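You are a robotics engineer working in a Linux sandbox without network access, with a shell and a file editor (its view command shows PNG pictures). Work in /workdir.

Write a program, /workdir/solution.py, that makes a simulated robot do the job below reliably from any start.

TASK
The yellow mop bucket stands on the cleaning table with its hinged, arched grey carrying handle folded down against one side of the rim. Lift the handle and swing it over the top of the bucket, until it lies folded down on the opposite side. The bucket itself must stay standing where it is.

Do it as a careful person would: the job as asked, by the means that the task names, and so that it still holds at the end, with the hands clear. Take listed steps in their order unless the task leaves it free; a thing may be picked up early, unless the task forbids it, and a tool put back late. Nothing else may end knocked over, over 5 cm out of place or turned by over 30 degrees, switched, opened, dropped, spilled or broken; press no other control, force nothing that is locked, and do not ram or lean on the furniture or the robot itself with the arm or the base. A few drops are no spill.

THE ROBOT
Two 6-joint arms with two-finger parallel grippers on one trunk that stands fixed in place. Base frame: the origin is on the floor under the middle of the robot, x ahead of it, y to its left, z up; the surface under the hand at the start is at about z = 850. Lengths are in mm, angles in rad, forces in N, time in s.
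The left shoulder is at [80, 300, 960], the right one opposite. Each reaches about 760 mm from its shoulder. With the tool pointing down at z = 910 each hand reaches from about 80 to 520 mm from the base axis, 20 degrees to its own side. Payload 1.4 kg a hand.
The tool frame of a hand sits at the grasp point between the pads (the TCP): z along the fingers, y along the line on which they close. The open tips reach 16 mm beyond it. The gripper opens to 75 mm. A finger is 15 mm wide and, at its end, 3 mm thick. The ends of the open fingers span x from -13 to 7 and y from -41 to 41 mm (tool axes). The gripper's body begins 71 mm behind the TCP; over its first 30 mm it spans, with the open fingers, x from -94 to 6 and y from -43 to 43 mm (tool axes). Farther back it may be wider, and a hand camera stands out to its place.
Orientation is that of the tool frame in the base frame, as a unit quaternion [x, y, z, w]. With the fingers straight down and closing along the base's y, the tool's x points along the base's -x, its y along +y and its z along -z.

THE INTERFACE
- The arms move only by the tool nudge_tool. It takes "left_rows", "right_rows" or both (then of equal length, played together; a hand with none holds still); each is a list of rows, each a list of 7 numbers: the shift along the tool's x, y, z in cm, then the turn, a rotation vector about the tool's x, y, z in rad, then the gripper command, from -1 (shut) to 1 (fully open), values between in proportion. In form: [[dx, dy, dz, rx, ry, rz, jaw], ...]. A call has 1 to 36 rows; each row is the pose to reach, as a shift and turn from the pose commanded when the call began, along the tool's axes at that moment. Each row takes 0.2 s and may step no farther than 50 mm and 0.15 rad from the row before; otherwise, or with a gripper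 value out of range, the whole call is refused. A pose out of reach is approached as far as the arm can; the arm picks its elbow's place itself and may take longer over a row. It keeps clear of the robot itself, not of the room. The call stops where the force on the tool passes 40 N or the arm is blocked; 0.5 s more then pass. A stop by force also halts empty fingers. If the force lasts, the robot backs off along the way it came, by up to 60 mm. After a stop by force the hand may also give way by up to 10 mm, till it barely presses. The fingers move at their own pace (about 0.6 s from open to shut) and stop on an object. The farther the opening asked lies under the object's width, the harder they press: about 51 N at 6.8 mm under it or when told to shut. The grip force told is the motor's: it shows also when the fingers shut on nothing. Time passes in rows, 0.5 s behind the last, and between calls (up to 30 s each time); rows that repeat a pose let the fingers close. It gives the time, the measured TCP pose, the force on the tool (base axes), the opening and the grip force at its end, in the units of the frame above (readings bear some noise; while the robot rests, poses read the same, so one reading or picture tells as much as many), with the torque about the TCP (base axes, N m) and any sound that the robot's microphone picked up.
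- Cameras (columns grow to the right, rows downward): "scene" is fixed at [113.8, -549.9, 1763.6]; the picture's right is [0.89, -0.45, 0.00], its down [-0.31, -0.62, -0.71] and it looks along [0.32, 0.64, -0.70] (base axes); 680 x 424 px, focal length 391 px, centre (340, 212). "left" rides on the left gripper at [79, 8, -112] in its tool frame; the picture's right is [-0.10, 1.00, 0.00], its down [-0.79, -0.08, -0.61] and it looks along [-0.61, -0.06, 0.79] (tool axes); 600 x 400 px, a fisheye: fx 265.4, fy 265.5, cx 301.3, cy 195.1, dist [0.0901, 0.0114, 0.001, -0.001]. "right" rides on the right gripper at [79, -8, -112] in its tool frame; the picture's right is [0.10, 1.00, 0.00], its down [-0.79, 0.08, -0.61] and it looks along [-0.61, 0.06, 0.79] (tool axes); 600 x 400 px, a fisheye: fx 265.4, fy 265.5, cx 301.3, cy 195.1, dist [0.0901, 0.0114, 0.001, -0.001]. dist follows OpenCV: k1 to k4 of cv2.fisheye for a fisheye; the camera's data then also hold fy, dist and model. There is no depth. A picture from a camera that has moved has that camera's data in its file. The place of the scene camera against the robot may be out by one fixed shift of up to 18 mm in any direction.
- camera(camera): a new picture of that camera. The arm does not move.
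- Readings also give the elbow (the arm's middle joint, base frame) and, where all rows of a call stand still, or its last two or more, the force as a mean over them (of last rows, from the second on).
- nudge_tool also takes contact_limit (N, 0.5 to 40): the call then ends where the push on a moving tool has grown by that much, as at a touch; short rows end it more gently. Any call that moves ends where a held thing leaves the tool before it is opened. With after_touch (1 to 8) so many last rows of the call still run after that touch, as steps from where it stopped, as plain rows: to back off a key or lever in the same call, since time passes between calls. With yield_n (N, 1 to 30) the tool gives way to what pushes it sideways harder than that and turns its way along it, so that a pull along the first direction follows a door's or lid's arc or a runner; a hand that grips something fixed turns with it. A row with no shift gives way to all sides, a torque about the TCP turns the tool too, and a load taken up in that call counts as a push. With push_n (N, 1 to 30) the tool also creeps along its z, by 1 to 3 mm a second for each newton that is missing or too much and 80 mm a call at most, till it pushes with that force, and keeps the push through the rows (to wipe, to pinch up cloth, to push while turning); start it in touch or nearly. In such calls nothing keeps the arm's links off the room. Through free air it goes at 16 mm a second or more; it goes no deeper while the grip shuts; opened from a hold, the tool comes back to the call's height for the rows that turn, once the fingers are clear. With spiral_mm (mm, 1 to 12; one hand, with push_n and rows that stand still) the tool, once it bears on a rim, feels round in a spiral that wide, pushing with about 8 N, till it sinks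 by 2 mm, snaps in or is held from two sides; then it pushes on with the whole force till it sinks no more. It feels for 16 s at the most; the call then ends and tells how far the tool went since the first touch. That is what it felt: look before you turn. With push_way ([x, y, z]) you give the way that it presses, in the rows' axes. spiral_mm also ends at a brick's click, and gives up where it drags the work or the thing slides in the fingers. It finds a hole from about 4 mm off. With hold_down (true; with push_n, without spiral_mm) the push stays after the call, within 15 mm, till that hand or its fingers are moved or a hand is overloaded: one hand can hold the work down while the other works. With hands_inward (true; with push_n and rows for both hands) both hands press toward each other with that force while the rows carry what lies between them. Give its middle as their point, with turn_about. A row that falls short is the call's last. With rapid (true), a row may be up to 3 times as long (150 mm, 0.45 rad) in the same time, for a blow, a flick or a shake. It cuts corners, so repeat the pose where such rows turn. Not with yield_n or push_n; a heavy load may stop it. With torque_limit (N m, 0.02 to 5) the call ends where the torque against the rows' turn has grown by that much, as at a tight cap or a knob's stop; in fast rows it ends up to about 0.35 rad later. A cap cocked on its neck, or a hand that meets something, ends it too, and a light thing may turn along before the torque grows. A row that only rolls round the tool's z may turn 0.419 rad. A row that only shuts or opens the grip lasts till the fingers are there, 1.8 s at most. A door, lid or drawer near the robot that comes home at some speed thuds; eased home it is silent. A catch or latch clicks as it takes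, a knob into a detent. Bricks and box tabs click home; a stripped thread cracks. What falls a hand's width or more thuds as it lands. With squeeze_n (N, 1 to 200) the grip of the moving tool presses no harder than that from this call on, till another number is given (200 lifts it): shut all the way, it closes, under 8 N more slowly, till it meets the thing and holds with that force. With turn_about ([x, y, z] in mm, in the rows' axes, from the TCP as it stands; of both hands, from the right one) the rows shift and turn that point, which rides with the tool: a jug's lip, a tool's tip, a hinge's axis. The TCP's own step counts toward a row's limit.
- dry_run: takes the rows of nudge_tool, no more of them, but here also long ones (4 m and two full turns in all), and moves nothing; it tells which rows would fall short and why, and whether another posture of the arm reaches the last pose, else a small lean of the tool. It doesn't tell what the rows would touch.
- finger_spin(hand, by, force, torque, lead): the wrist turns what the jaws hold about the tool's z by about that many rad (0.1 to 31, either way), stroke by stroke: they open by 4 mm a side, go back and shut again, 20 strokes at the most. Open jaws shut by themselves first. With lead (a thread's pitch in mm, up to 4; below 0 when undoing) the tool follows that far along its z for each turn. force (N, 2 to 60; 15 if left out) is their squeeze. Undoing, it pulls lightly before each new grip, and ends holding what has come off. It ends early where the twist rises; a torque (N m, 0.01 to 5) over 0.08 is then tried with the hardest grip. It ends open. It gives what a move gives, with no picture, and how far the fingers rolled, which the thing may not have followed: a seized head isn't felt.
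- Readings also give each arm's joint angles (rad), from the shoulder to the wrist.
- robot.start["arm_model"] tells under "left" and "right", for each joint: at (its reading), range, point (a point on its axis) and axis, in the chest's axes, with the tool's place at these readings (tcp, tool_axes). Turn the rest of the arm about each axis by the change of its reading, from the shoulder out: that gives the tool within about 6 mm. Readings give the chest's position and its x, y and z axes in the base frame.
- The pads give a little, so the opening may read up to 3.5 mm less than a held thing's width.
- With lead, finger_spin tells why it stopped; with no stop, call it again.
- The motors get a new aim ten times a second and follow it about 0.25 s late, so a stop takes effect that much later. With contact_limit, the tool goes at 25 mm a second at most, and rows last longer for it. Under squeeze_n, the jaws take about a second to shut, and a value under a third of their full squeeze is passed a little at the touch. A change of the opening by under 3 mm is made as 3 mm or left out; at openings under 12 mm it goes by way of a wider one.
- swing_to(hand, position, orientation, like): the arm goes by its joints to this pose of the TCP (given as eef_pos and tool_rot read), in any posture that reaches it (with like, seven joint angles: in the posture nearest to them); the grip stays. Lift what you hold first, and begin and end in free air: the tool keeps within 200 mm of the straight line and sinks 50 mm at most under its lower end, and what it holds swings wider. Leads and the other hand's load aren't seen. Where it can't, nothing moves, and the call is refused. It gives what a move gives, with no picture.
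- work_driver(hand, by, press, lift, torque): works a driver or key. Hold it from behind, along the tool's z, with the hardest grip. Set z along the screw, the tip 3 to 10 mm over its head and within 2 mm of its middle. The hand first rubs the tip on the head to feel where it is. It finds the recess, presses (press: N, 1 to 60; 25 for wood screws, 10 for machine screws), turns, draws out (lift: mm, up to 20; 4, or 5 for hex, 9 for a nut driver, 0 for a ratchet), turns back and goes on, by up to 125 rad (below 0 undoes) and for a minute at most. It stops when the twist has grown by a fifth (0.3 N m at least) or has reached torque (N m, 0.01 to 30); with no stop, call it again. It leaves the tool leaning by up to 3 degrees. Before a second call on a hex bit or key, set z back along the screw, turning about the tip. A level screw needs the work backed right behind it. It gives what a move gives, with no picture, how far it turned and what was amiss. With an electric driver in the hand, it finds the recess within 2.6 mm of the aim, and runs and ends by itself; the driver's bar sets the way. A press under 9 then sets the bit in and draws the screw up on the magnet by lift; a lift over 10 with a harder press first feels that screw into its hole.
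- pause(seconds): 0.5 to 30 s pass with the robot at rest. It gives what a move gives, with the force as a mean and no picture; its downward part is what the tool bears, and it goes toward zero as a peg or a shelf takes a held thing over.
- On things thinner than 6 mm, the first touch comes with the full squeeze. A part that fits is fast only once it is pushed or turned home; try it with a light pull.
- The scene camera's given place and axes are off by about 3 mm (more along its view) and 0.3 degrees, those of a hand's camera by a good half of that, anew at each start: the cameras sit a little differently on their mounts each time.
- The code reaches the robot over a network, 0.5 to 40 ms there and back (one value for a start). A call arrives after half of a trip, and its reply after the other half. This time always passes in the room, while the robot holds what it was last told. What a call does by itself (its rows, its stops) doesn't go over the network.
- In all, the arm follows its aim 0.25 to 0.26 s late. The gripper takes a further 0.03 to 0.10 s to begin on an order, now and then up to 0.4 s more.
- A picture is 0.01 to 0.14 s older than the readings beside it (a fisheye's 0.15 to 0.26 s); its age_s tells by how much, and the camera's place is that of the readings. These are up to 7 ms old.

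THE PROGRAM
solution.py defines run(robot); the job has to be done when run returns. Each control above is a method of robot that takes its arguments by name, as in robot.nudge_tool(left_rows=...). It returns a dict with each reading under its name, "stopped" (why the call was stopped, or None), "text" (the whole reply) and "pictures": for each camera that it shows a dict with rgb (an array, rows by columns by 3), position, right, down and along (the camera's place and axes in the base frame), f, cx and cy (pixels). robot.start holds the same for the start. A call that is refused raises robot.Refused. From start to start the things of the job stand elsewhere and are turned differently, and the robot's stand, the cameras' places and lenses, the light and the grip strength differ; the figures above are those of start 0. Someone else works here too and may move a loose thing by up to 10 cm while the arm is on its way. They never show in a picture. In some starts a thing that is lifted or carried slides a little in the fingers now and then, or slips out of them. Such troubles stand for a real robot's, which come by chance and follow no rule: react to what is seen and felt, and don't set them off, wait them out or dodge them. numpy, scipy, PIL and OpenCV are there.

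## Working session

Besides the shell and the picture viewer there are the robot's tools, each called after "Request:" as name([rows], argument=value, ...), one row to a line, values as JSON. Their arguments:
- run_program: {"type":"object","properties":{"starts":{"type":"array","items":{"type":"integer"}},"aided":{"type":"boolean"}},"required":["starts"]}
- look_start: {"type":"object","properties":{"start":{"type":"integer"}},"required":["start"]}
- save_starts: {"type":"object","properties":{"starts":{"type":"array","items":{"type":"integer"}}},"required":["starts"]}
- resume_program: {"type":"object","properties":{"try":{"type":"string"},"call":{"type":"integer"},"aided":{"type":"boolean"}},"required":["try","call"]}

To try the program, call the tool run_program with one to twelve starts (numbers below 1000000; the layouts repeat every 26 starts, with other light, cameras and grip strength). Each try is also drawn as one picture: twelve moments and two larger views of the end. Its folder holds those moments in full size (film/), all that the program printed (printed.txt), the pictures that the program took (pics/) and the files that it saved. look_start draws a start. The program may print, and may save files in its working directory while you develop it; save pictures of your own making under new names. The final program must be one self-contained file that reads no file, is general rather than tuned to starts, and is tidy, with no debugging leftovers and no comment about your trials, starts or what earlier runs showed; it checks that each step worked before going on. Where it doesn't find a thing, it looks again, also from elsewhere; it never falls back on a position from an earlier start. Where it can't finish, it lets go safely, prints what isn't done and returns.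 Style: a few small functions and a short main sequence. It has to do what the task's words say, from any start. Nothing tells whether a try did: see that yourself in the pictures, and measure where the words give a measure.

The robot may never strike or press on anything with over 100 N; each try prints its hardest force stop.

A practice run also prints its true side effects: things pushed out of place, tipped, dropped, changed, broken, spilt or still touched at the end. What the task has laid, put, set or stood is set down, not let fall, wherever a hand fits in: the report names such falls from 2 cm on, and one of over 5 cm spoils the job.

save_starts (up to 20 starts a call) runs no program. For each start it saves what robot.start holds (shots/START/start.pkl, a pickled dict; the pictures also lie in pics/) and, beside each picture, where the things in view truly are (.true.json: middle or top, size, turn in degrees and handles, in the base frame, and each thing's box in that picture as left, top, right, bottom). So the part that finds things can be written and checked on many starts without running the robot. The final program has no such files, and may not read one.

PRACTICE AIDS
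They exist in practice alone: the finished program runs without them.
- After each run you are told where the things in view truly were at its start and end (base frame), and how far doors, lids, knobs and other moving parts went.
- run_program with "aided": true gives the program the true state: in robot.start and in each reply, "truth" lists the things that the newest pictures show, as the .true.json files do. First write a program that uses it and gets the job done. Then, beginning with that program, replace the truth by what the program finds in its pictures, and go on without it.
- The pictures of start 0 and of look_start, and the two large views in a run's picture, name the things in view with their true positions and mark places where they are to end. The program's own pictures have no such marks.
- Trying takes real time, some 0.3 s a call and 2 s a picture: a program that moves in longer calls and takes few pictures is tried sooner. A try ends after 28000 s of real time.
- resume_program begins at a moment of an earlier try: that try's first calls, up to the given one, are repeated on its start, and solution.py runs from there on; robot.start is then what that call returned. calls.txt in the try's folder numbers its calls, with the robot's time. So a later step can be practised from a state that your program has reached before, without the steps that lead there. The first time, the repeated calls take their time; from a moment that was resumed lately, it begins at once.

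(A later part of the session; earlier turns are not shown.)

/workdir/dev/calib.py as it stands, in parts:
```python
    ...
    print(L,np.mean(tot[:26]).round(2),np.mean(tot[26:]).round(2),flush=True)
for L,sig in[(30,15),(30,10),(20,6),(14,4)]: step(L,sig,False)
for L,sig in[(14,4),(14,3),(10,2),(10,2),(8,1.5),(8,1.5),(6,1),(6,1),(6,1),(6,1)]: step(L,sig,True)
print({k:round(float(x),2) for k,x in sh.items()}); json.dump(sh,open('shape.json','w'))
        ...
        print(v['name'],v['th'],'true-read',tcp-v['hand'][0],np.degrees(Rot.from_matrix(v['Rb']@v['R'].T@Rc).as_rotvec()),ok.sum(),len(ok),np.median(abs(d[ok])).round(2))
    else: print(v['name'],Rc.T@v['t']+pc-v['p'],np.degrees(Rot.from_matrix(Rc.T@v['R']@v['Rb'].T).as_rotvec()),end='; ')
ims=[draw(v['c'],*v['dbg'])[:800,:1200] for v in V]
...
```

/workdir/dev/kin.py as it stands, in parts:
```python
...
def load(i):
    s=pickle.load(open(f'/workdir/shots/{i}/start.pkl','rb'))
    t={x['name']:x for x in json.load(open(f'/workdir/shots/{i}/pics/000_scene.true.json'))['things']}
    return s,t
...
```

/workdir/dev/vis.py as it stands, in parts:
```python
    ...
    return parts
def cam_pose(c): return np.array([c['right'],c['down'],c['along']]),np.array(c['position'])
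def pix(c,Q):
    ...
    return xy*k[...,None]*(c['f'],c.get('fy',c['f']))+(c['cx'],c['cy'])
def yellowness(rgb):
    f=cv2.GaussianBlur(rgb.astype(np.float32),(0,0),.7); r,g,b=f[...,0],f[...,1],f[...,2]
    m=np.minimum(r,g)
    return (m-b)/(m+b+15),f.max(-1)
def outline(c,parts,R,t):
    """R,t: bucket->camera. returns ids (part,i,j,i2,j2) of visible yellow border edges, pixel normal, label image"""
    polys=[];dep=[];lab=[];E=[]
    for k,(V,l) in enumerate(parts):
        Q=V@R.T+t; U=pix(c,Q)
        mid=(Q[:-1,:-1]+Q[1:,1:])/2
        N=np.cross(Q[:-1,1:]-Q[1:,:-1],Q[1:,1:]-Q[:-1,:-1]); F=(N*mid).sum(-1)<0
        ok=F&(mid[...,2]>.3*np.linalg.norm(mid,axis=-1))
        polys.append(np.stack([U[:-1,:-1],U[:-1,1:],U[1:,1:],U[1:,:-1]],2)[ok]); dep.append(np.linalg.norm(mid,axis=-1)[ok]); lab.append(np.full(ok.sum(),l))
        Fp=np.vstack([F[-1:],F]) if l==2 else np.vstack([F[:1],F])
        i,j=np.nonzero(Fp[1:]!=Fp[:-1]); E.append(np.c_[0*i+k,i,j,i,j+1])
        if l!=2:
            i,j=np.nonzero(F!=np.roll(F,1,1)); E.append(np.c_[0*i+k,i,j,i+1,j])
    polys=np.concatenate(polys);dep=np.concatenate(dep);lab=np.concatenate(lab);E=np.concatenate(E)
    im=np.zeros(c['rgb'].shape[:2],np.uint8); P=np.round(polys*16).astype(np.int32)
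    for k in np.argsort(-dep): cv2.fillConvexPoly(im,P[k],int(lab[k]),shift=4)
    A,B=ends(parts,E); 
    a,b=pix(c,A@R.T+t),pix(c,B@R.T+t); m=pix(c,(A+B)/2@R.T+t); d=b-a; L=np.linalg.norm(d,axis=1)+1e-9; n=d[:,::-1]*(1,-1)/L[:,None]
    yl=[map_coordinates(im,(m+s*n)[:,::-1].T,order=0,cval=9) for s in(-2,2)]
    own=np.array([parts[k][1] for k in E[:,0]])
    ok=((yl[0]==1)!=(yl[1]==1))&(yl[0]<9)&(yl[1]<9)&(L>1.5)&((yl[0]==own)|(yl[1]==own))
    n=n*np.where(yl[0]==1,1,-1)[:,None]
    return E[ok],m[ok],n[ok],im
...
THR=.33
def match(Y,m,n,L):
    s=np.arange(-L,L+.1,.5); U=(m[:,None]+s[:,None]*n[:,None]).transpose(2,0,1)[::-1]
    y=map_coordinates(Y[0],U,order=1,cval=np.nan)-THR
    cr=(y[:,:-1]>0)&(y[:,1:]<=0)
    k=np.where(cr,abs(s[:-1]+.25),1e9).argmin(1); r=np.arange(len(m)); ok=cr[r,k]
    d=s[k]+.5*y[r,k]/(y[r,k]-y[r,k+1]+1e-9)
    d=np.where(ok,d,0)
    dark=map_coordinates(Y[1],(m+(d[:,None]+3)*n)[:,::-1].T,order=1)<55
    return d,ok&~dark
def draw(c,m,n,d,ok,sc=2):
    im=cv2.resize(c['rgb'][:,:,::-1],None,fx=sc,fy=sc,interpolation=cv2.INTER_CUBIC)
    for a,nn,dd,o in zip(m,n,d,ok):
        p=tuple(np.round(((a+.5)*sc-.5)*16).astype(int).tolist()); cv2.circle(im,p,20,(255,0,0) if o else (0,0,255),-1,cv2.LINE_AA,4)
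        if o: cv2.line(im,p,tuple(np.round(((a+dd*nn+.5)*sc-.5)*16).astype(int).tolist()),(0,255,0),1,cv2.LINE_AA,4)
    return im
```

View /tmp/z.png

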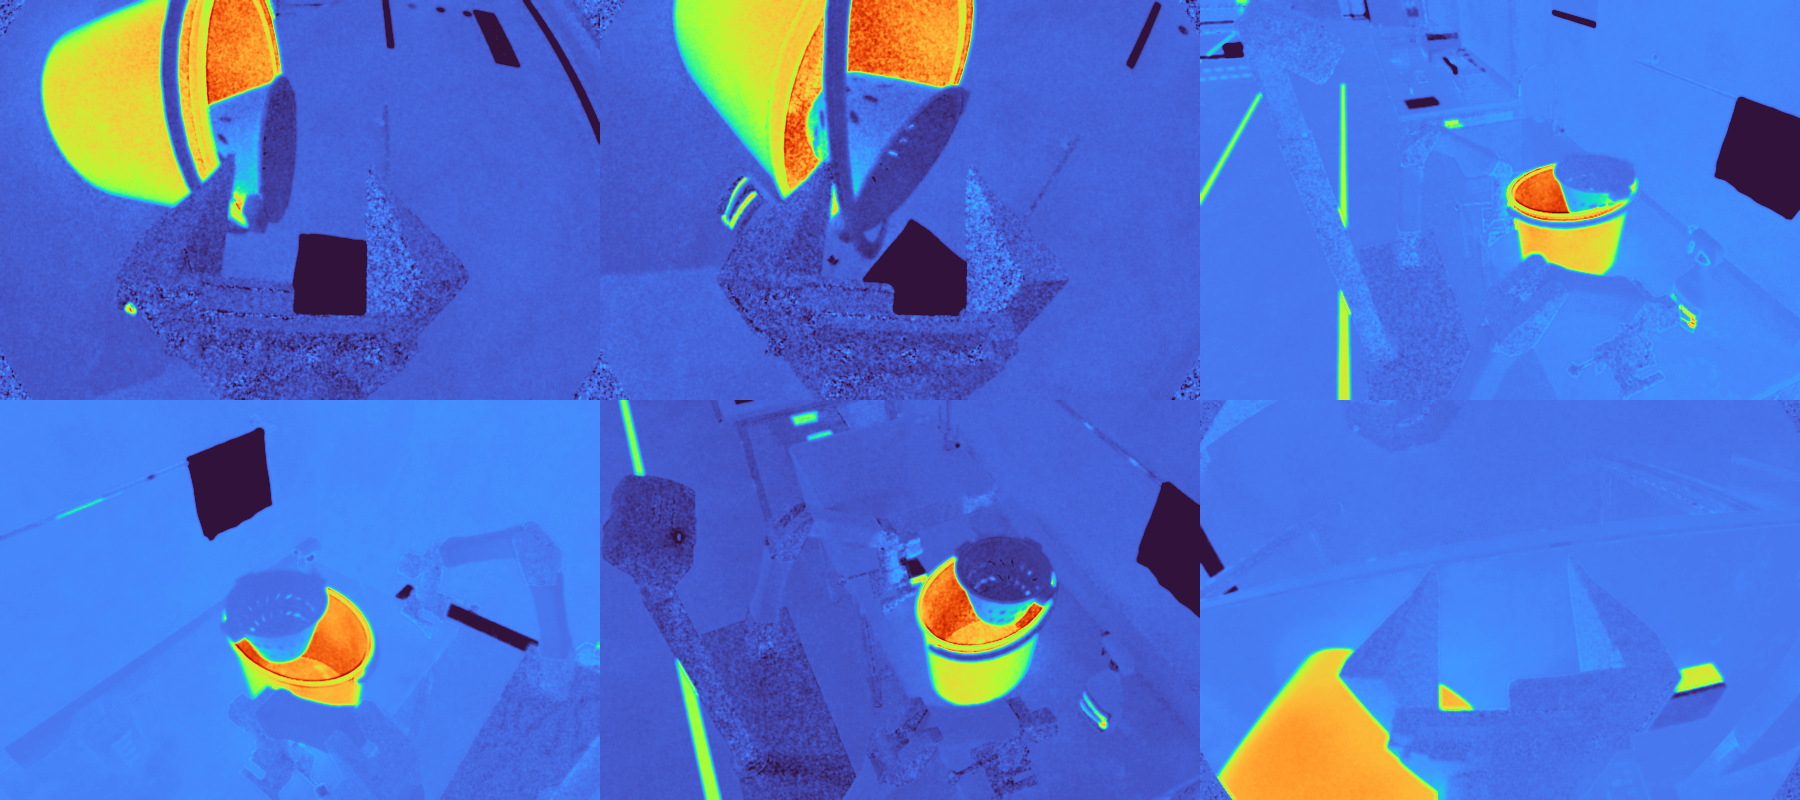

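```bash
cd /workdir/dev; python3 - <<'E'
s=open('vis.py').read()
a=s.index('def yellowness'); b=s.index('def outline')
s=s[:a]+'''def yellowness(rgb):
    f=cv2.GaussianBlur(rgb.astype(np.float32),(0,0),.8)
    grey=f[(f.min(-1)>70)&(f.min(-1)>.75*f.max(-1))].mean(0); f=f*(grey.mean()/grey)
    r,g,b=f[...,0],f[...,1],f[...,2]
    m=np.minimum(r,g)
    return np.maximum(m-b,0)/(m+b+15),f.max(-1),np.maximum(m-b,0)
'''+s[b:]
a=s.index('THR='); b=s.index('def draw')
s=s[:a]+'''def match(Y,m,n,L):
    s=np.arange(-int(L)-4,int(L)+5.); U=(m[:,None]+s[:,None]*n[:,None]).transpose(2,0,1)[::-1]
    y,v,c=[map_coordinates(a,U,order=1,cval=np.nan) for a in Y]
    g=c[:,2:-4]-c[:,4:-2]; lo,mid,hi=g[:,:-2],g[:,1:-1],g[:,2:]; s=s[4:-4]
    yi,yo=y[:,1:-7],y[:,7:-1]
    cr=(mid>=lo)&(mid>hi)&(yi-yo>.13)&(yo<.2)&(yi>2*yo)&(mid>5)
    k=np.where(cr,abs(s),1e9).argmin(1); r=np.arange(len(m)); ok=cr[r,k]
    d=s[k]+.5*(lo-hi)[r,k]/((lo+hi-2*mid)[r,k]-1e-6)
    ok&=v[:,7:-1][r,k]>60
    return np.where(ok,d,0),ok
'''+s[b:]
open('vis.py','w').write(s)
s=open('calib.py').read()
s=s.replace("[(30,15),(30,10),(20,6),(14,4)]","[(60,30),(50,20),(40,15),(30,10),(20,6),(14,4)]").replace("(6,1),(6,1),(6,1),(6,1)","(8,1),(6,1),(6,1),(6,1),(6,1),(6,1),(6,1)")
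s=s.replace("else: print(v['name'],Rc.T@v['t']+pc-v['p'],np.degrees(Rot.from_matrix(Rc.T@v['R']@v['Rb'].T).as_rotvec()),end='; ')","else: print(v['name'],Rc.T@v['t']+pc-v['p'],end='; ')")
open('calib.py','w').write(s)
E
rm shape.json; time python3 calib.py ../runs/003_start0 ../runs/004_start0 | tail -15
```

```text
6 0.22 0.25
6 0.22 0.25
{'a0': 155.35, 'b0': 114.71, 'r0': 4.38, 'a1': 176.85, 'b1': 129.93, 'zl': 9.23, 'zt': 21.09, 'ar': 188.0, 'br': 136.5, 'cw': 63.83, 'Rw': 111.46, 'zw': 43.25, 'Rb': 61.78, 'zb': -91.51, 'Ao': 201.74, 'Bo': 149.24, 'Ai': 185.11, 'Bi': 133.37, 't': 2.51, 'tabu': 63.51, 'tabw': 25.18, 'tabv': 126.75, 'tabe': 195.18, 'hn': 2.02, 'ch': 2.16}
s0 [ 2.1 -7.6 -4.3]; s1 [  6.7 -10.1   0.3]; s2 [-13.1  -3.1 -10.5]; s3 [ 0.8 -3.6 -0.3]; s4 [-6.6 -6.3  0.6]; s5 [-4.   1.9 -4.3]; s6 [ 0.9 -1.5 -4.5]; s7 [-6.7 -6.1 -8. ]; s8 [ -7.5 -16.3  -2.2]; s9 [ 5.1 -2.9 -3.6]; s10 [-0.6  6.3 -2.7]; s11 [ 3.7  6.  -5.2]; s12 [ -2.  -10.7   0.3]; s13 [-15.9   1.5  -6.9]; s14 [-5.2 -1.9  3.1]; s15 [ 1.8 12.1 -5.7]; s16 [ 3.2  8.4 -3.2]; s17 [-2.4  0.9  0.4]; s18 [-3.2  0.5 -6.9]; s19 [-3.7 -1.1 -1.9]; s20 [11.9 -5.2 -3. ]; s21 [-6.8  0.2  4.1]; s22 [ 7.6 -5.3  2.1]; s23 [ 6.  10.2 -4.5]; s24 [6.5 4.8 2.8]; s25 [-9.8  1.8 -3.7]; s/003_start0:4 93.0 true-read [-5.8  8.3 -8.7] [ 6.3  1.8 -2.1] 97 153 0.17
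s/003_start0:6 93.0 true-read [-2.9  7.5 -8.2] [ 5.6  1.7 -0.3] 79 140 0.16
s/003_start0:8 93.0 true-read [-7.4  5.2 -9.4] [ 5.   4.2 -0.8] 106 184 0.37
s/003_start0:11 93.0 true-read [-1.1 -3.6  3.8] [ 3.3  5.9 -1. ] 70 107 0.29
s/003_start0:13 93.0 true-read [ -1.8 -17.6  -2.5] [5.7 4.1 3.5] 110 140 0.52
s/004_start0:4 93.0 true-read [-0.8  1.8  2.9] [ 3.6  5.2 -0.3] 81 114 0.33
s/004_start0:7 93.0 true-read [ 0.2 -1.4  0.8] [ 3.8  5.2 -0.2] 56 112 0.25
s/004_start0:10 91.8 true-read [ 0.2 -2.8  1.2] [ 4.   4.9 -0.5] 56 80 0.21
s/004_start0:12 73.9 true-read [ 2.3 -3.3  0.7] [ 4.3  4.8 -0.6] 41 68 0.21
s/004_start0:14 66.8 true-read [ 0.7  0.  -0.7] [ 4.2  4.2 -2.5] 43 61 0.15
s/004_start0:16 56.1 true-read [ 3.9 -0.5 -0.8] [ 4.2  4.1 -2.7] 41 65 0.12
s/004_start0:19 73.3 true-read [-3.9  4.  -0.9] [ 4.2  4.4 -2.4] 44 71 0.28
real	0m9.923s
user	0m9.741s
sys	0m0.480s
```

View /tmp/z.png

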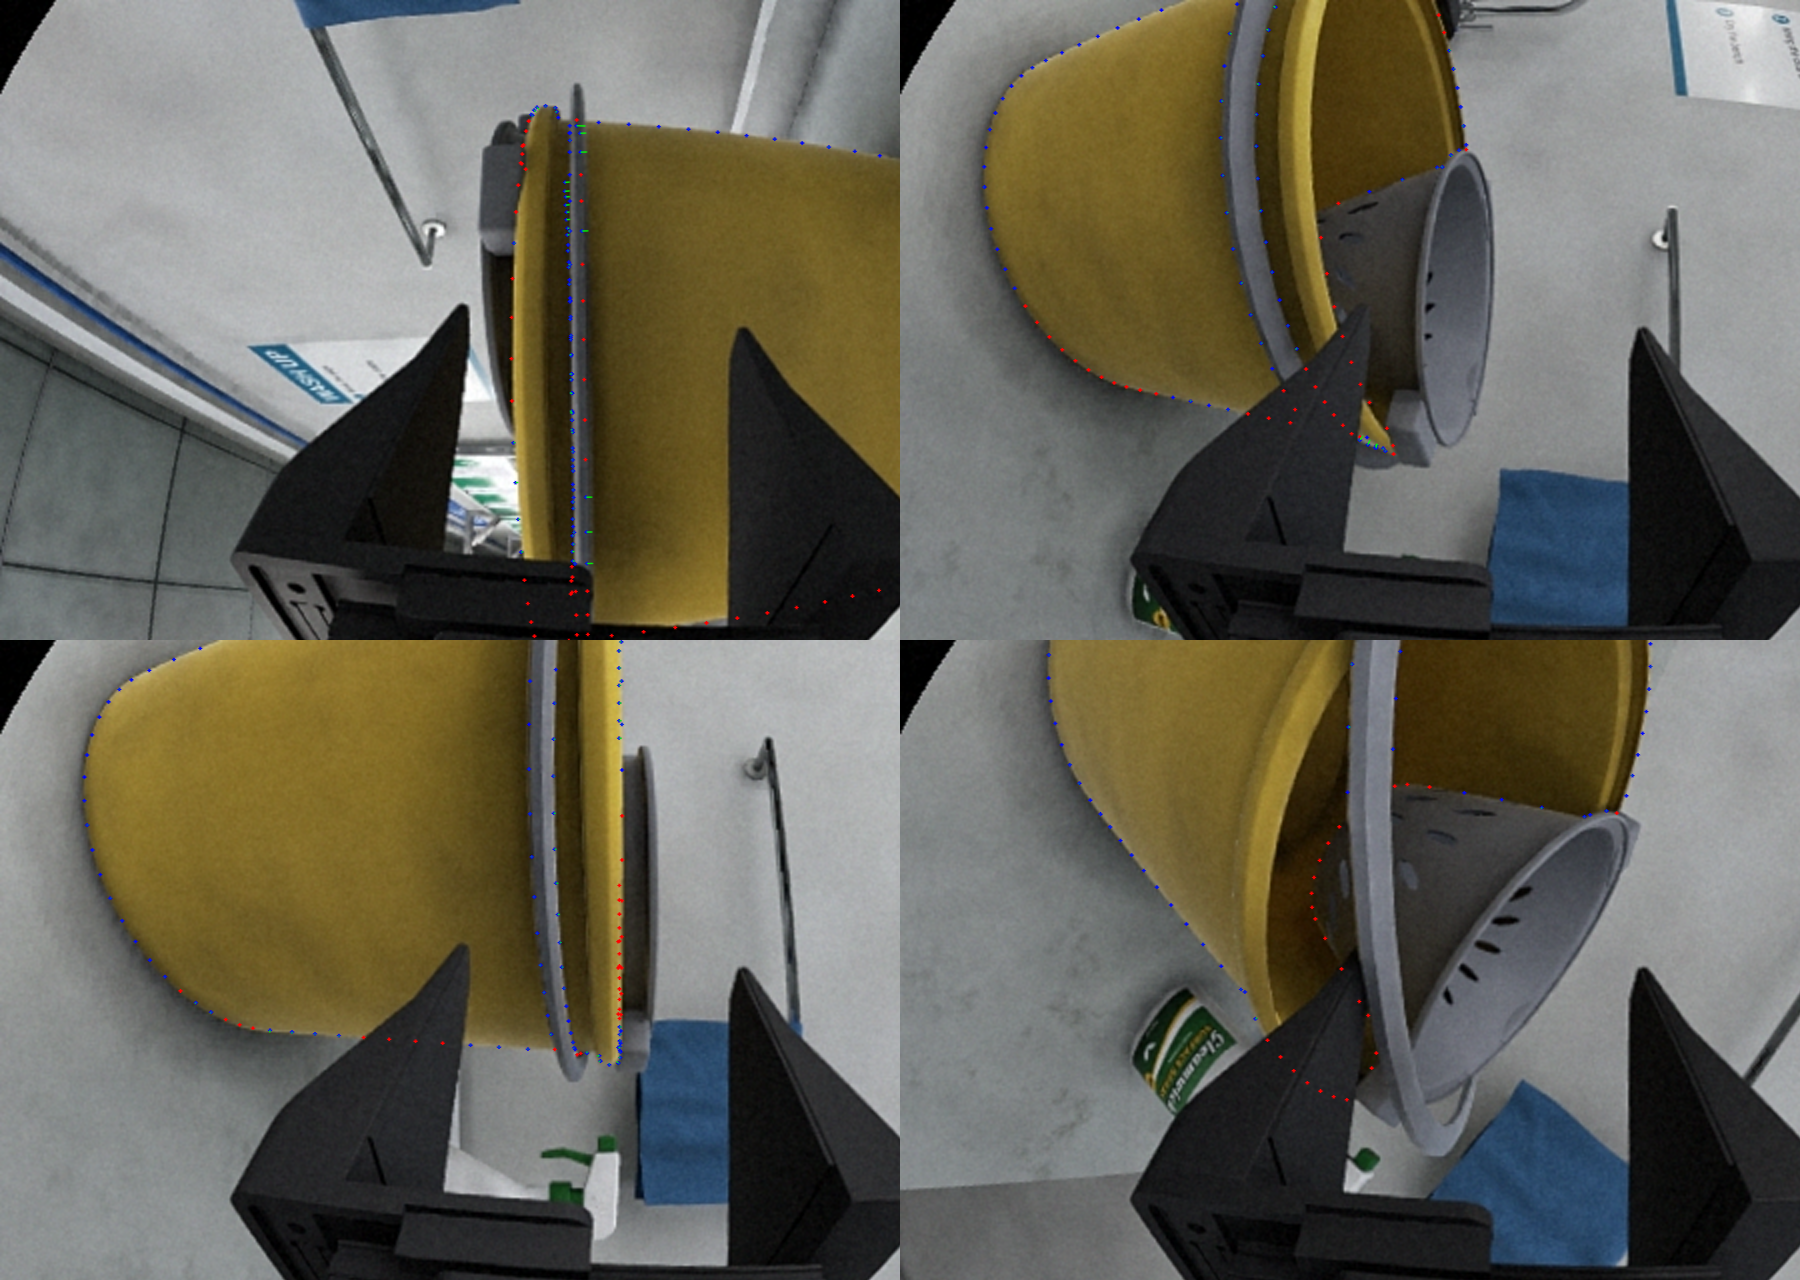

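```bash
cd /workdir/dev; cat > core.py <<'E'
"""Swing the mop bucket's carrying handle over the top and lay it down on the other side.

One hand, pointing along the hinge axis, takes the handle loosely between its fingers near the
front hinge and rolls over with it. A model of the bucket is fitted to the scene picture to plan
this, and to the hand's own pictures to keep the fingertips between the rim and the handle's edge.

Bucket frame: origin in the middle of the hinge axis, x along it away from the robot, z up.
The handle's angle is 0 upright and positive toward the robot's right. Lengths are in mm.
"""
import cv2
import numpy as np
from scipy.ndimage import map_coordinates
from scipy.spatial.transform import Rotation

TABLE_Z = 850.0
HINGE_HEIGHT = 246.0
FOLDED = np.radians(93)
FINGER_TIP = 16.0           # beyond the TCP
CAGE_RADIUS = 85.0          # where the fingers meet the handle, from the hinge axis
CAGE_OPENING = 30.0
CLEAR, BESIDE_RIM, DEEP = -205.0, -155.0, -130.0    # the fingertips' x in the bucket frame
OVERHEAD = 130.0            # the hand comes and goes this far above the hinge
YELLOW, GREY, HANDLE = 1, 2, 3


class Trouble(Exception):
    """A step did not work."""


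def turn(axis, angle):
    return Rotation.from_rotvec(np.eye(3)["xyz".index(axis)] * angle).as_matrix()


# ---------------------------------------------------------------- the bucket's shape

def tube(profile, angles, centre=(0, 0, 0)):
    """Grid of points on stacked ellipses, each given as (half length, half width, height)."""
    a, b, z = np.array(profile, float).T[:, :, None]
    return np.stack([a * np.cos(angles), b * np.sin(angles), z + 0 * angles], -1) + centre


def box(centre, half):
    a, b, z = half[0] * 2 ** 0.5, half[1] * 2 ** 0.5, half[2]
    return tube([(0, 0, -z), (a, b, -z), (a, b, z), (0, 0, z)], np.pi * np.arange(0.25, 2.3, 0.5), centre)


def bucket_shape(angle):
    """The bucket, its wringer and (unless the angle is None) its handle, as (grid, label) pairs."""
    full = np.linspace(0, 2 * np.pi, 65)
    foot = -HINGE_HEIGHT
    wall = np.linspace((155.5, 114.5, foot + 4), (177, 130, 9), 14)
    lip = [(188, 136.5, 9), (188, 136.5, 19), (186, 134.5, 21), (177, 130, 21)]
    body = [(0, 0, foot), (151, 110.5, foot), *wall, *lip, *(wall[::-2] - (3, 3, 0)), (0, 0, foot + 3)]
    cone = np.linspace((62, 62, -91), (104.5, 104.5, 38), 6)
    wringer = [(0, 0, -91), *cone, (111.5, 111.5, 38), (111.5, 111.5, 43), (78, 78, 43), (0, 0, 43)]
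    parts = [(tube(body, full), YELLOW), (box((-188, 0, 3), (5, 15, 13)), YELLOW),
             (tube(wringer, full[::2], (64, 0, 0)), GREY), (box((180, 0, 30), (15, 22, 10)), GREY),
             (box((64, 110, 30), (25, 17, 10)), GREY), (box((64, -110, 30), (25, 17, 10)), GREY)]
    if angle is not None:
        section = [(185, 133.5, -2.5), (202, 149, -2.5), (202, 149, 2.5), (185, 133.5, 2.5), (185, 133.5, -2.5)]
        parts.append((tube(section, np.linspace(0, np.pi, 49)) @ turn("x", angle + np.pi / 2).T, HANDLE))
    return parts


# ---------------------------------------------------------------- seeing

class View:
    """A picture with its camera and the measures of yellow that the fit needs."""

    def __init__(self, picture):
        self.camera = picture
        self.place = np.array(picture["position"])
        rgb = cv2.GaussianBlur(picture["rgb"].astype(np.float32), (0, 0), 0.8)
        grey = rgb[(rgb.min(-1) > 70) & (rgb.min(-1) > 0.75 * rgb.max(-1))].mean(0)
        self.rgb = rgb = rgb * (grey.mean() / grey)
        warm = rgb[..., :2].min(-1)
        self.chroma = np.maximum(warm - rgb[..., 2], 0)
        self.yellow = self.chroma / (warm + rgb[..., 2] + 15)
        self.bright = rgb.max(-1)

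    def project(self, points):
        c = self.camera
        q = (points - self.place) @ np.array([c["right"], c["down"], c["along"]]).T
        if c.get("model") == "fisheye":
            r = np.linalg.norm(q[..., :2], axis=-1) + 1e-9
            t = np.arctan2(r, q[..., 2])
            scale = t * np.polyval([*c["dist"][::-1], 1], t * t) / r
        else:
            scale = 1 / q[..., 2]
        return q[..., :2] * scale[..., None] * (c["f"], c.get("fy", c["f"])) + (c["cx"], c["cy"])


def sample(image, pixels, order=1, outside=np.nan):
    return map_coordinates(image, [pixels[..., 1], pixels[..., 0]], order=order, cval=outside)


def render(view, shape, axes, origin):
    """A picture of the shape's labels, and the edges along which its surfaces turn away."""
    quads, edges = [], []
    for grid, label in shape:
        grid = grid @ axes.T + origin
        px = view.project(grid)
        rays = (grid[:-1, :-1] + grid[1:, 1:]) / 2 - view.place
        depth = np.linalg.norm(rays, axis=-1)
        facing = (np.cross(grid[:-1, 1:] - grid[1:, :-1], grid[1:, 1:] - grid[:-1, :-1]) * rays).sum(-1) < 0
        shown = facing & (rays @ view.camera["along"] > 0.3 * depth)
        corners = np.stack([px[:-1, :-1], px[:-1, 1:], px[1:, 1:], px[1:, :-1]], 2)[shown]
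        quads += [(d, c, label) for d, c in zip(depth[shown], np.int32(np.round(corners * 16)))]
        for axis, (di, dj) in enumerate([(0, 1), (1, 0)]):
            i, j = np.nonzero(facing != np.roll(facing, 1, axis))
            edges.append((grid[i, j], grid[i + di, j + dj], np.full(len(i), label)))
    labels = np.zeros(view.bright.shape, np.uint8)
    for _, corners, label in sorted(quads, key=lambda quad: -quad[0]):
        cv2.fillConvexPoly(labels, corners, label, shift=4)
    return labels, [np.concatenate(column) for column in zip(*edges)]


def outline(view, shape, axes, origin):
    """Points on the border of the visible yellow, their pixels and their normals out of it."""
    labels, (a, b, own) = render(view, shape, axes, origin)
    points = (a + b) / 2
    px, step = view.project(points), view.project(b) - view.project(a)
    length = np.linalg.norm(step, axis=1) + 1e-9
    normals = step[:, ::-1] * (1, -1) / length[:, None]
    before, behind = (sample(labels, px + s * normals, 0, 255) for s in (-2, 2))
    keep = ((before == YELLOW) != (behind == YELLOW)) & ((before == own) | (behind == own))
    keep &= (np.maximum(before, behind) < 255) & (length > 1.5)
    normals *= np.where(before == YELLOW, 1, -1)[:, None]
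    return points[keep], px[keep], normals[keep]


def best_shift(view, px, normals, reach):
    """The shift in the picture that best lays an outline on the yellow's border."""
    mask = cv2.GaussianBlur(np.float32(view.yellow > 0.17), (0, 0), 3)
    steps = np.arange(-reach, reach + 1, 4)
    shifts = np.stack(np.meshgrid(steps, steps), -1).reshape(-1, 1, 2)
    inner, outer = (sample(mask, px + s * normals + shifts, 0, 0) for s in (-5, 5))
    return shifts[(inner - outer).sum(1).argmax(), 0]


def border_offsets(view, px, normals, reach):
    """How far along each normal the yellow ends (nan if it doesn't, or at a black gripper)."""
    steps = np.arange(-reach - 4, reach + 5.0)
    lines = px[:, None] + steps[:, None] * normals[:, None]
    yellow, chroma, bright = (sample(image, lines) for image in (view.yellow, view.chroma, view.bright))
    drop = chroma[:, 2:-4] - chroma[:, 4:-2]
    before, peak, behind = drop[:, :-2], drop[:, 1:-1], drop[:, 2:]
    inner, outer = yellow[:, 1:-7], yellow[:, 7:-1]
    border = (peak >= before) & (peak > behind) & (inner > outer + 0.13) & (inner > 2 * outer) & (outer < 0.2)
    offsets = steps[4:-4] + 0.5 * (before - behind) / np.minimum(before + behind - 2 * peak, -1e-6)
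    nearest = np.arange(len(px)), np.where(border, abs(offsets), np.inf).argmin(1)
    return np.where((border & (bright[:, 7:-1] > 50))[nearest], offsets[nearest], np.nan)


def fit(view, shape, axes, origin, pivot, spread, searches):
    """Moves the shape onto the picture; returns its axes, its origin and the share of its outline found.

    spread: the doubt in its turn about the pivot (3 values) and in its shift (3 values).
    searches: the reaches, in pixels, of the coarse searches that come first.
    """
    moved, share = np.zeros(6), 0.0
    stiffness = np.diag(1 / np.square(spread))
    for step, reach in enumerate([*searches, 20, 14, 10, 8, 6, 4, 4, 3, 3]):
        points, px, normals = outline(view, shape, axes, origin)
        if len(points) < 20:
            return axes, origin, 0.0
        if step < len(searches):
            offsets, scale = normals @ best_shift(view, px, normals, reach), 8.0
            weights = np.full(len(px), scale ** -2)
        else:
            offsets, scale = border_offsets(view, px, normals, reach), reach / 3
            hidden = np.isnan(offsets) & (sample(view.bright, px + 3 * normals) < 60)
            share = (abs(offsets) < 1.2).sum() / max(30, (~hidden).sum())
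            weights = np.nan_to_num(scale ** 2 / (scale ** 2 + offsets ** 2) ** 2)
        slopes = np.stack([((view.project(points + 0.1 * e) - px) * normals).sum(1) / 0.1 for e in np.eye(3)], 1)
        jacobian = np.c_[np.cross(points - pivot, slopes), slopes]
        change = np.linalg.solve(jacobian.T * weights @ jacobian + stiffness,
                                 jacobian.T * weights @ np.nan_to_num(offsets) - stiffness @ moved)
        rotation = Rotation.from_rotvec(change[:3]).as_matrix()
        axes, origin = rotation @ axes, pivot + rotation @ (origin - pivot) + change[3:]
        pivot, moved = pivot + change[3:], moved + change
    return axes, origin, share


def handle_cover(view, axes, origin, angle):
    """Where a handle at this angle would hide yellow: the share that is hidden, and the pixel count."""
    bare, _ = render(view, bucket_shape(None), axes, origin)
    full, _ = render(view, bucket_shape(angle), axes, origin)
    strip = cv2.erode(np.uint8((bare == YELLOW) & (full == HANDLE)), np.ones((3, 3))) > 0
    strip &= (view.bright > 50) | (view.yellow > 0.25)
    return (view.yellow[strip] < 0.2).sum() / max(1, strip.sum()), strip.sum()


def locate(view):
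    """The bucket's axes and origin in a scene picture, and the side of its handle (1 right, -1 left)."""
    middle = np.array([550.0, 0.0, TABLE_Z + HINGE_HEIGHT])
    spread = (0.005, 0.005, 0.4, 300, 300, 8)
    fits = [fit(view, bucket_shape(None), turn("z", yaw), middle, middle, spread, (140, 40, 16))
            for yaw in (-0.6, 0.0, 0.6)]
    axes, origin, _ = max(fits, key=lambda f: f[2])
    side = 1 if axes[:, 1] @ (view.place - origin) < 0 else -1
    if handle_cover(view, axes, origin, side * FOLDED)[0] < 0.5:
        side = -side
    axes, origin, share = fit(view, bucket_shape(side * FOLDED), axes, origin, origin, spread, ())
    return turn("z", np.arctan2(axes[1, 0], axes[0, 0])), np.r_[origin[:2], middle[2]], side, share


# ---------------------------------------------------------------- planning

def joint_angles(hand, position, axes):
    """The arm's joint angles for this TCP pose, and the room (rad) that they leave to their limits."""
    mirror = 1 if hand == "left" else -1
    upper, fore = 264.0, 252.2
    wrist = position - axes @ (44.7, 0, 166) - (60, 300 * mirror, 960)
    heading = np.arctan2(wrist[1], wrist[0])
    wrist, axes = turn("z", -heading) @ wrist, turn("z", -heading) @ axes
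    yaw, pitch = np.arcsin(axes[1, 2]), np.arctan2(-axes[2, 2], axes[0, 2])
    roll = np.arctan2(-axes[1, 0], axes[1, 1]) * -1
    out, up = wrist[0] - 20 - 74.2 * np.cos(pitch), wrist[2] + 74.2 * np.sin(pitch)
    bend = np.arccos(np.clip((out ** 2 + up ** 2 - upper ** 2 - fore ** 2) / (2 * upper * fore), -1, 1))
    rise = np.arctan2(up, out) + np.arctan2(fore * np.sin(bend), upper + fore * np.cos(bend))
    angles = np.array([-mirror * heading, np.pi / 2 - rise, 0, bend + 0.24, pitch + rise - bend - 0.24,
                       np.pi / 2 + mirror * yaw, -mirror * roll])
    low = np.array([-2.58, -1.53, -9, 0.45, -1.53, 0.04, -2.05])
    high = np.array([3.01, 2.05, 9, 3.05, 1.53, 3.1, 2.05])
    return angles, np.minimum(angles - low, high - angles).min()


def cage_pose(axes, origin, lean, angle, depth, lift=0.0):
    """TCP pose with the fingertips at this depth and a finger on each side of a handle at this angle."""
    tool = axes @ turn("z", lean) @ turn("x", angle) @ turn("y", np.pi / 2)
    tip = origin + axes @ turn("x", angle) @ (depth, 0, CAGE_RADIUS) + (0, 0, lift)
    return tip - FINGER_TIP * tool[:, 2], tool


def depth_at(angle):
    """The fingers reach deep round the handle above the bucket, but only up to the rim beside it."""
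    return np.interp(abs(angle), np.radians([35, 52]), [DEEP, BESIDE_RIM])


def choose_arm(axes, origin):
    """The hand, and the tool's lean off the hinge axis, that leave the joints most room in the swing."""
    stations = [(angle, depth_at(angle)) for angle in np.linspace(-FOLDED, FOLDED, 13)]
    stations += [(angle, CLEAR, lift) for angle in (-FOLDED, FOLDED) for lift in (0, OVERHEAD)]

    def room(hand, lean):
        return min(joint_angles(hand, *cage_pose(axes, origin, lean, *s))[1] for s in stations)

    options = [(hand, lean) for hand in ("left", "right") for lean in np.radians(np.arange(-20, 21, 4))]
    hand, lean = max(options, key=lambda option: room(*option) - 0.3 * abs(option[1]))
    return hand, lean, room(hand, lean)
E
cat > t1.py <<'E'
import time,kin
from core import *
np.set_printoptions(precision=2,suppress=True,linewidth=200)
s,t=kin.load(0)
for h in ['left','right']:
    a=kin.Arm(s,h)
    for k in range(2):
        q=np.array([.3,.4,1.5,0.2,1.57,0])+np.random.uniform(-.7,.7,6); p,R=a.fk(q); print(q-joint_angles(h,p,R)[0][a.idx])
for i in range(26):
    s,t=kin.load(i); t0=time.time(); v=View(s['pictures']['scene']); A,o,side,share=locate(v); h=t['mop bucket handle']
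    hand,lean,room=choose_arm(A,o)
    print(i,o-h['pivot'],np.degrees(np.arctan2(A[1,0],A[0,0])-np.arctan2(h['axis'][1],h['axis'][0])).round(1),side,round(share,2),round(time.time()-t0,1),hand,round(np.degrees(lean)),round(room,2))
E
python3 t1.py
```

```text
[ 0.   -0.    0.01 -0.    0.    0.  ]
[-0.   -0.    0.01 -0.   -0.   -0.  ]
[ 0.   -0.    0.01 -0.    0.    0.  ]
[-0. -0.  0. -0. -0. -0.]
0 [ 2.65 -7.3   0.  ] 0.3 1 0.88 0.3 right 20 0.31
1 [  5.15 -12.17   0.  ] 0.5 1 0.73 0.3 right 8 0.43
2 [-12.61  -2.22   0.  ] 0.7 1 0.86 0.3 left 0 0.2
3 [-0.04 -1.77  0.  ] -0.7 1 0.85 0.3 left 0 0.23
4 [-7.94 -7.78  0.  ] -0.1 1 0.75 0.3 right 0 0.29
5 [-4.    1.44  0.  ] 0.5 1 0.65 0.3 right 0 0.22
6 [ 1.29 -1.03  0.  ] -0.2 1 0.74 0.3 right 12 0.41
7 [-5.39 -4.08  0.  ] -0.6 1 0.72 0.3 right 8 0.42
8 [ -8.17 -16.98   0.  ] 0.4 1 0.84 0.3 right 8 0.43
9 [ 5.25 -3.14  0.  ] -0.2 1 0.88 0.3 right 12 0.43
10 [-0.55  6.61  0.  ] 0.1 1 0.7 0.3 right 0 0.33
11 [4.01 5.94 0.  ] 0.3 1 0.85 0.3 left 0 0.38
12 [ -3.49 -11.66   0.  ] -0.2 1 0.76 0.3 left -20 0.42
13 [-17.2    3.21   0.  ] -0.1 1 0.72 0.3 left 0 0.18
14 [-5.56 -1.5   0.  ] -0.1 1 0.83 0.3 right 16 0.38
15 [ 1.58 12.71  0.  ] 0.1 1 0.8 0.3 right 20 0.32
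16 [ 1.36 10.82  0.  ] -0.6 1 0.77 0.3 left 0 0.17
17 [-3.24  0.13  0.  ] 0.1 1 0.74 0.3 right 0 0.26
18 [-3.13  1.43  0.  ] -1.1 -1 0.47 0.3 right 20 0.35
19 [-4.7  -2.46  0.  ] 0.5 1 0.78 0.3 right 4 0.38
20 [12.27 -4.35  0.  ] -0.8 1 0.8 0.3 right 0 0.43
21 [-6.95  0.41  0.  ] -0.1 1 0.82 0.3 left -4 0.32
22 [ 7.71 -4.88  0.  ] -0.1 1 0.77 0.3 right 0 0.28
23 [ 5.42 10.86  0.  ] -0.3 1 0.77 0.3 left 0 0.17
24 [6.82 4.76 0.  ] 0.7 1 0.86 0.3 right 12 0.26
25 [-8.99  3.84  0.  ] -1.4 1 0.86 0.3 right 8 0.41
```

```bash
cd /workdir/dev; python3 - <<'E'
s=open('core.py').read()
s=s.replace('''    side = 1 if axes[:, 1] @ (view.place - origin) < 0 else -1
    if handle_cover(view, axes, origin, side * FOLDED)[0] < 0.5:
        side = -side
    axes, origin, share = fit(view, bucket_shape(side * FOLDED), axes, origin, origin, spread, ())
''','''    fits = {side: fit(view, bucket_shape(side * FOLDED), axes, origin, origin, spread, ()) for side in (1, -1)}
    side = max(fits, key=lambda s: fits[s][2])
    axes, origin, share = fits[side]
''')
s=s.replace("roll = np.arctan2(-axes[1, 0], axes[1, 1]) * -1","roll = np.arctan2(axes[1, 0], axes[1, 1])")
s=s.replace("key=lambda option: room(*option) - 0.3 * abs(option[1]))","key=lambda option: min(room(*option), 0.3) - 0.5 * abs(option[1]))")
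s+='''

# ---------------------------------------------------------------- moving

class Arm:
    """One arm and its latest readings."""

    def __init__(self, robot, hand):
        self.robot, self.hand, self.opening = robot, hand, robot.start[hand + "_grip_width"]
        self.take(robot.start)

    def take(self, reply):
        self.position = np.array(reply[self.hand + "_eef_pos"])
        self.axes = Rotation.from_quat(reply[self.hand + "_tool_rot"]).as_matrix()
        if reply["stopped"]:
            raise Trouble(f"the {self.hand} arm was stopped: {reply['stopped']}")

    def tip(self):
        return self.position + FINGER_TIP * self.axes[:, 2]

    def follow(self, poses):
        """Plays TCP poses, one a row."""
        jaw = float(np.clip(self.opening / 37.5 - 1, -1, 1))
        rows = [[*((position - self.position) @ self.axes / 10).tolist(),
                 *Rotation.from_matrix(self.axes.T @ axes).as_rotvec().tolist(), jaw] for position, axes in poses]
        self.take(self.robot.nudge_tool(**{self.hand + "_rows": rows}))

    def line(self, position, axes, step=15.0):
        rotation = Rotation.from_matrix(self.axes.T @ axes).as_rotvec()
        count = int(max(np.linalg.norm(position - self.position) / step, np.linalg.norm(rotation) / 0.08)) + 1
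        self.follow([(self.position + (position - self.position) * s,
                      self.axes @ Rotation.from_rotvec(rotation * s).as_matrix())
                     for s in np.linspace(0, 1, min(count, 36) + 1)[1:]])

    def settle(self, position, axes, step=15.0):
        """Goes to a pose and takes out what the soft joints leave over."""
        self.line(position, axes, step)
        for _ in range(4):
            miss = position - self.position
            if np.linalg.norm(miss) < 2:
                break
            self.line(self.position + 0.7 * miss, self.axes)

    def swing(self, position, axes):
        self.take(self.robot.swing_to(hand=self.hand, position=position.tolist(),
                                      orientation=Rotation.from_matrix(axes).as_quat().tolist(),
                                      like=joint_angles(self.hand, position, axes)[0].tolist()))

    def park(self):
        """Folds the arm up on its own side, turned away from the bucket."""
        mirror = 1 if self.hand == "left" else -1
        heading = turn("z", 0.7 * mirror)
        self.swing(heading @ (380, 0, 0) + (60, 300 * mirror, 1250), heading @ turn("y", np.pi / 2))

    def rise(self):
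        """Draws the hand up and back from the table, where it starts."""
        self.line(np.array([290, self.position[1] * 1.12, self.position[2] + 90]), self.axes, 25)


# ---------------------------------------------------------------- the job

def picture(robot, camera):
    return View(robot.camera(camera=camera)["pictures"][camera])


class Swing:
    """One arm's way round the bucket. origin is the hinge's place as this arm reads it just now."""

    def __init__(self, arm, axes, origin, lean):
        self.arm, self.axes, self.origin, self.lean = arm, axes, origin, lean
        self.seen_axes = axes

    def pose(self, angle, depth=None, lift=0.0):
        return cage_pose(self.axes, self.origin, self.lean, angle, depth_at(angle) if depth is None else depth, lift)

    def look(self, angle, searches=(24,)):
        view, tip = picture(self.arm.robot, self.arm.hand), self.arm.tip()
        guess = tip + self.seen_axes @ self.axes.T @ (self.origin - tip)
        axes, origin, share = fit(view, bucket_shape(angle), self.seen_axes, guess, tip, (0.06,) * 3 + (12,) * 3, searches)
        new = tip + self.axes @ axes.T @ (origin - tip)
        print("  look", np.degrees(angle or 0).round(), "share %.2f" % share, "shift", ((new - self.origin) @ self.axes).round(1), "tip", ((tip - origin) @ axes).round(1),
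              "rot", np.degrees(Rotation.from_matrix(axes @ self.axes.T).as_rotvec()).round(1), [tuple(np.round(handle_cover(view, axes, origin, s * FOLDED), 2).tolist()) for s in (1, -1)])
        if share > 0.5:
            self.origin, self.seen_axes = new, axes

    def arc(self, start, end):
        count = int(abs(end - start) / 0.05) + 1
        self.arm.follow([self.pose(a) for a in np.linspace(start, end, count + 1)[1:]])
        print("  arc", np.degrees(end).round(), ((self.arm.position - self.pose(end)[0]) @ self.axes).round(1))


def run(robot):
    arms = {hand: Arm(robot, hand) for hand in ("left", "right")}
    for arm in arms.values():
        arm.rise()
        arm.park()
    axes, origin, side, share = locate(picture(robot, "scene"))
    hand, lean, room = choose_arm(axes, origin)
    print(origin.round(), side, share, hand, np.degrees(lean), room)
    arm = arms[hand]
    way = Swing(arm, axes, origin, lean)
    start = side * FOLDED
    arm.swing(*way.pose(start, CLEAR, OVERHEAD))
    arm.opening = CAGE_OPENING
    arm.line(*way.pose(start, CLEAR, OVERHEAD))
    way.look(start, (72, 24))
    arm.settle(*way.pose(start, CLEAR))
    way.look(start)
    arm.settle(*way.pose(start, BESIDE_RIM - 20), 8)
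    way.look(start)
    arm.settle(*way.pose(start), 5)
    way.look(start)
    marks = np.radians([93, 80, 68, 55, 30, 0, -30, -48, -58, -68, -80, -93]) * side
    for a, b in zip(marks, marks[1:]):
        way.arc(a, b)
        way.look(np.clip(b + np.sign(b) * 0.147, -FOLDED, FOLDED))
        if abs(b) < 0.01:
            picture(robot, "scene")
    arm.settle(*way.pose(-start, CLEAR), 8)
    way.look(-start)
    arm.line(*way.pose(-start, CLEAR, OVERHEAD))
    arm.park()
    print(locate(picture(robot, "scene"))[1:])
'''
open('core.py','w').write(s)
E
cat > hook.py <<'E'


_run = run
def run(robot):
    import pickle
    log=[robot.start]
    class W:
        start=robot.start; Refused=robot.Refused
        def __getattr__(s,n):
            def f(**k):
                r=getattr(robot,n)(**k); log.append(r)
                for t in r.get('truth',[]) or []:
                    if t['name']=='mop bucket handle' and n=='camera': print('     truth #%d'%(len(log)-1),k['camera'],t['now'],t['pivot'],t['axis'][1])
                return r
            return f
    try: _run(W())
    finally: pickle.dump(log,open('log.pkl','wb'))
E
cat core.py hook.py > ../solution.py; python3 t1.py | tail -26 | awk '{printf "%s | ", $0} END {print ""}' | sed 's/\[[^]]*\]//g'
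```

```text
0  0.3 1 0.88 0.4 left 0 0.19 | 1  0.2 -1 0.76 0.3 right 0 0.38 | 2  0.7 1 0.86 0.3 left 0 0.2 | 3  -0.7 1 0.85 0.3 left 0 0.23 | 4  -0.1 1 0.75 0.3 right 0 0.29 | 5  0.4 -1 0.67 0.3 right 0 0.22 | 6  -0.2 1 0.74 0.3 right 8 0.34 | 7  -0.6 -1 0.83 0.3 right 0 0.27 | 8  0.4 1 0.84 0.3 left 0 0.34 | 9  -0.2 1 0.88 0.3 left 0 0.29 | 10  0.1 1 0.7 0.3 right 0 0.33 | 11  0.3 1 0.85 0.3 left 0 0.38 | 12  -0.2 1 0.76 0.3 right 0 0.25 | 13  -0.1 1 0.72 0.3 left 0 0.18 | 14  -0.1 1 0.83 0.3 left 0 0.22 | 15  0.1 1 0.8 0.3 left 0 0.19 | 16  -0.6 1 0.77 0.3 left 0 0.17 | 17  0.1 1 0.74 0.3 right 0 0.26 | 18  -0.7 1 0.72 0.3 right 16 0.32 | 19  0.1 -1 0.78 0.3 right 0 0.34 | 20  -1.1 -1 0.88 0.3 right 0 0.43 | 21  -0.1 1 0.82 0.3 left 0 0.29 | 22  -0.1 1 0.77 0.3 right 0 0.28 | 23  -0.3 1 0.77 0.3 left 0 0.17 | 24  0.7 1 0.86 0.3 left -4 0.21 | 25  -1.4 1 0.86 0.3 right 0 0.27 | 
```

Request:
run_program(starts=[0], aided=true)

```text
start 0: the program ran to its end; ended at 46 s after 46 calls; force stops 0; side effects: none; picture: runs/005_start0/film.png
truly, at the start (base frame, mm): mop bucket handle middle [513.0, -37.0, 1091.0], turned to 93.0 degrees (shut 93.0, open -93.0); sponge middle [490.0, 450.0, 866.0]; mop bucket middle [532.0, 54.0, 995.0], turned -12.0 degrees; spray bottle middle [690.0, -200.0, 985.0], turned -90.0 degrees; water jug middle [730.0, 400.0, 922.0], turned -90.0 degrees; spray bottle trigger middle [690.0, -163.0, 1075.0], turned to -0.0 degrees (shut 0.0, open 20.0)
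truly, at the end (base frame, mm): mop bucket handle middle [551.0, 145.0, 1091.0], turned to -93.0 degrees (shut 93.0, open -93.0); sponge middle [490.0, 450.0, 866.0]
truly, parts that move: mop bucket handle turns from 93 (shut) to -93 (open) degrees: 93 at the start, -93 to 93 on the way, -93 at the end; spray bottle trigger turns from 0 (shut) to 20 (open) degrees: -0 at the start, -0 to -0 on the way, -0 at the end
 -88.9    6. ] rot [-2.2  2.  -2.3] [(1.0, 2565.0), (0.0, 0.0)]
  arc 68.0 [ 0.2 -2.6 -2. ]
     truth #21 left 76.2 [532.0, 54.0, 1096.0] -0.21
  look 76.0 share 0.67 shift [-9.3  6.  -0.6] tip [-145.5  -87.4   30.4] rot [-2.6  2.2 -2.1] [(0.24, 3008.0), (0.0, 0.0)]
  arc 55.0 [ 0.6 -1.4  1.8]
     truth #23 left 59.0 [532.0, 54.0, 1096.0] -0.21
  look 63.0 share 0.70 shift [ 1.2 -0.9 -0.1] tip [-155.6  -70.4   50.8] rot [-2.1  2.5 -0.4] [(0.23, 2579.0), (0.0, 0.0)]
  arc 30.0 [-0.2  4.2  0.6]
     truth #25 left 30.3 [532.0, 54.0, 1096.0] -0.21
  look 38.0 share 0.73 shift [ 8.3 -4.9 -0.6] tip [-138.4  -33.2   74.8] rot [-2.4  2.7 -1.7] [(0.23, 2803.0), (0.3, 606.0)]
  arc 0.0 [0.7 0.7 8.5]
     truth #27 left 3.6 [532.0, 54.0, 1096.0] -0.21
  look 0.0 share 0.70 shift [ 2.8 -1.1 -0.2] tip [-132.1    1.9   94. ] rot [-2.4  3.3 -2.8] [(0.05, 1003.0), (0.0, 0.0)]
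     truth #28 scene 3.6 [532.0, 54.0, 1096.0] -0.21
  arc -30.0 [-0.4  2.1 -1.2]
     truth #30 left -39.2 [532.0, 54.0, 1096.0] -0.21
  look -38.0 share 0.80 shift [-0.1  0.  -0.7] tip [-130.4   44.7   73. ] rot [-3.   3.4 -2.9] [(0.8, 1002.0), (0.04, 5822.0)]
  arc -48.0 [ 0.6  0.4 -3.6]
     truth #32 left -58.6 [532.0, 54.0, 1096.0] -0.21
  look -56.0 share 0.93 shift [-3.4 -3.6  1.3] tip [-145.1   67.1   51.8] rot [-3.   3.2 -0.6] [(0.65, 396.0), (0.2, 4918.0)]
  arc -58.0 [ 0.2  0.9 -1. ]
     truth #34 left -66.5 [532.0, 54.0, 1096.0] -0.21
  look -66.0 share 0.83 shift [-1.5 -1.7  0.5] tip [-153.3   74.7   43.5] rot [-3.   3.1  0.1] [(0.43, 7.0), (0.24, 3568.0)]
  arc -68.0 [-0.8 -0.1 -0.6]
     truth #36 left -75.6 [531.0, 54.0, 1096.0] -0.21
  look -76.0 share 0.92 shift [-4.  -3.4 -0.3] tip [-151.8   82.2   31.6] rot [-3.1  2.8  1. ] [(0.0, 0.0), (0.32, 3535.0)]
  arc -80.0 [-0.2 -0.   0.6]
     truth #38 left -87.4 [531.0, 54.0, 1096.0] -0.21
  look -88.0 share 0.76 shift [5.6 2.7 2.2] tip [-160.8   81.    13.1] rot [-3.2  3.1  1.6] [(0.78, 173.0), (0.81, 3241.0)]
  arc -93.0 [ 0.9 -2.   6.5]
     truth #40 left -93.0 [532.0, 54.0, 1096.0] -0.21
  look -93.0 share 0.70 shift [-0.4  3.2 -2.7] tip [-153.7   79.5    5.1] rot [-3.5  4.  -0.8] [(1.0, 333.0), (1.0, 2853.0)]
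     truth #43 left -93.0 [532.0, 54.0, 1096.0] -0.21
  look -93.0 share 0.80 shift [1.5 0.7 1.3] tip [-206.8   83.6   -6.7] rot [-3.2  3.7 -1.1] [(1.0, 105.0), (1.0, 1632.0)]
     truth #46 scene -93.0 [532.0, 54.0, 1096.0] -0.21
(array([ 533.48898249,   46.30254012, 1096.        ]), -1, np.float64(0.8347107438016529))
```

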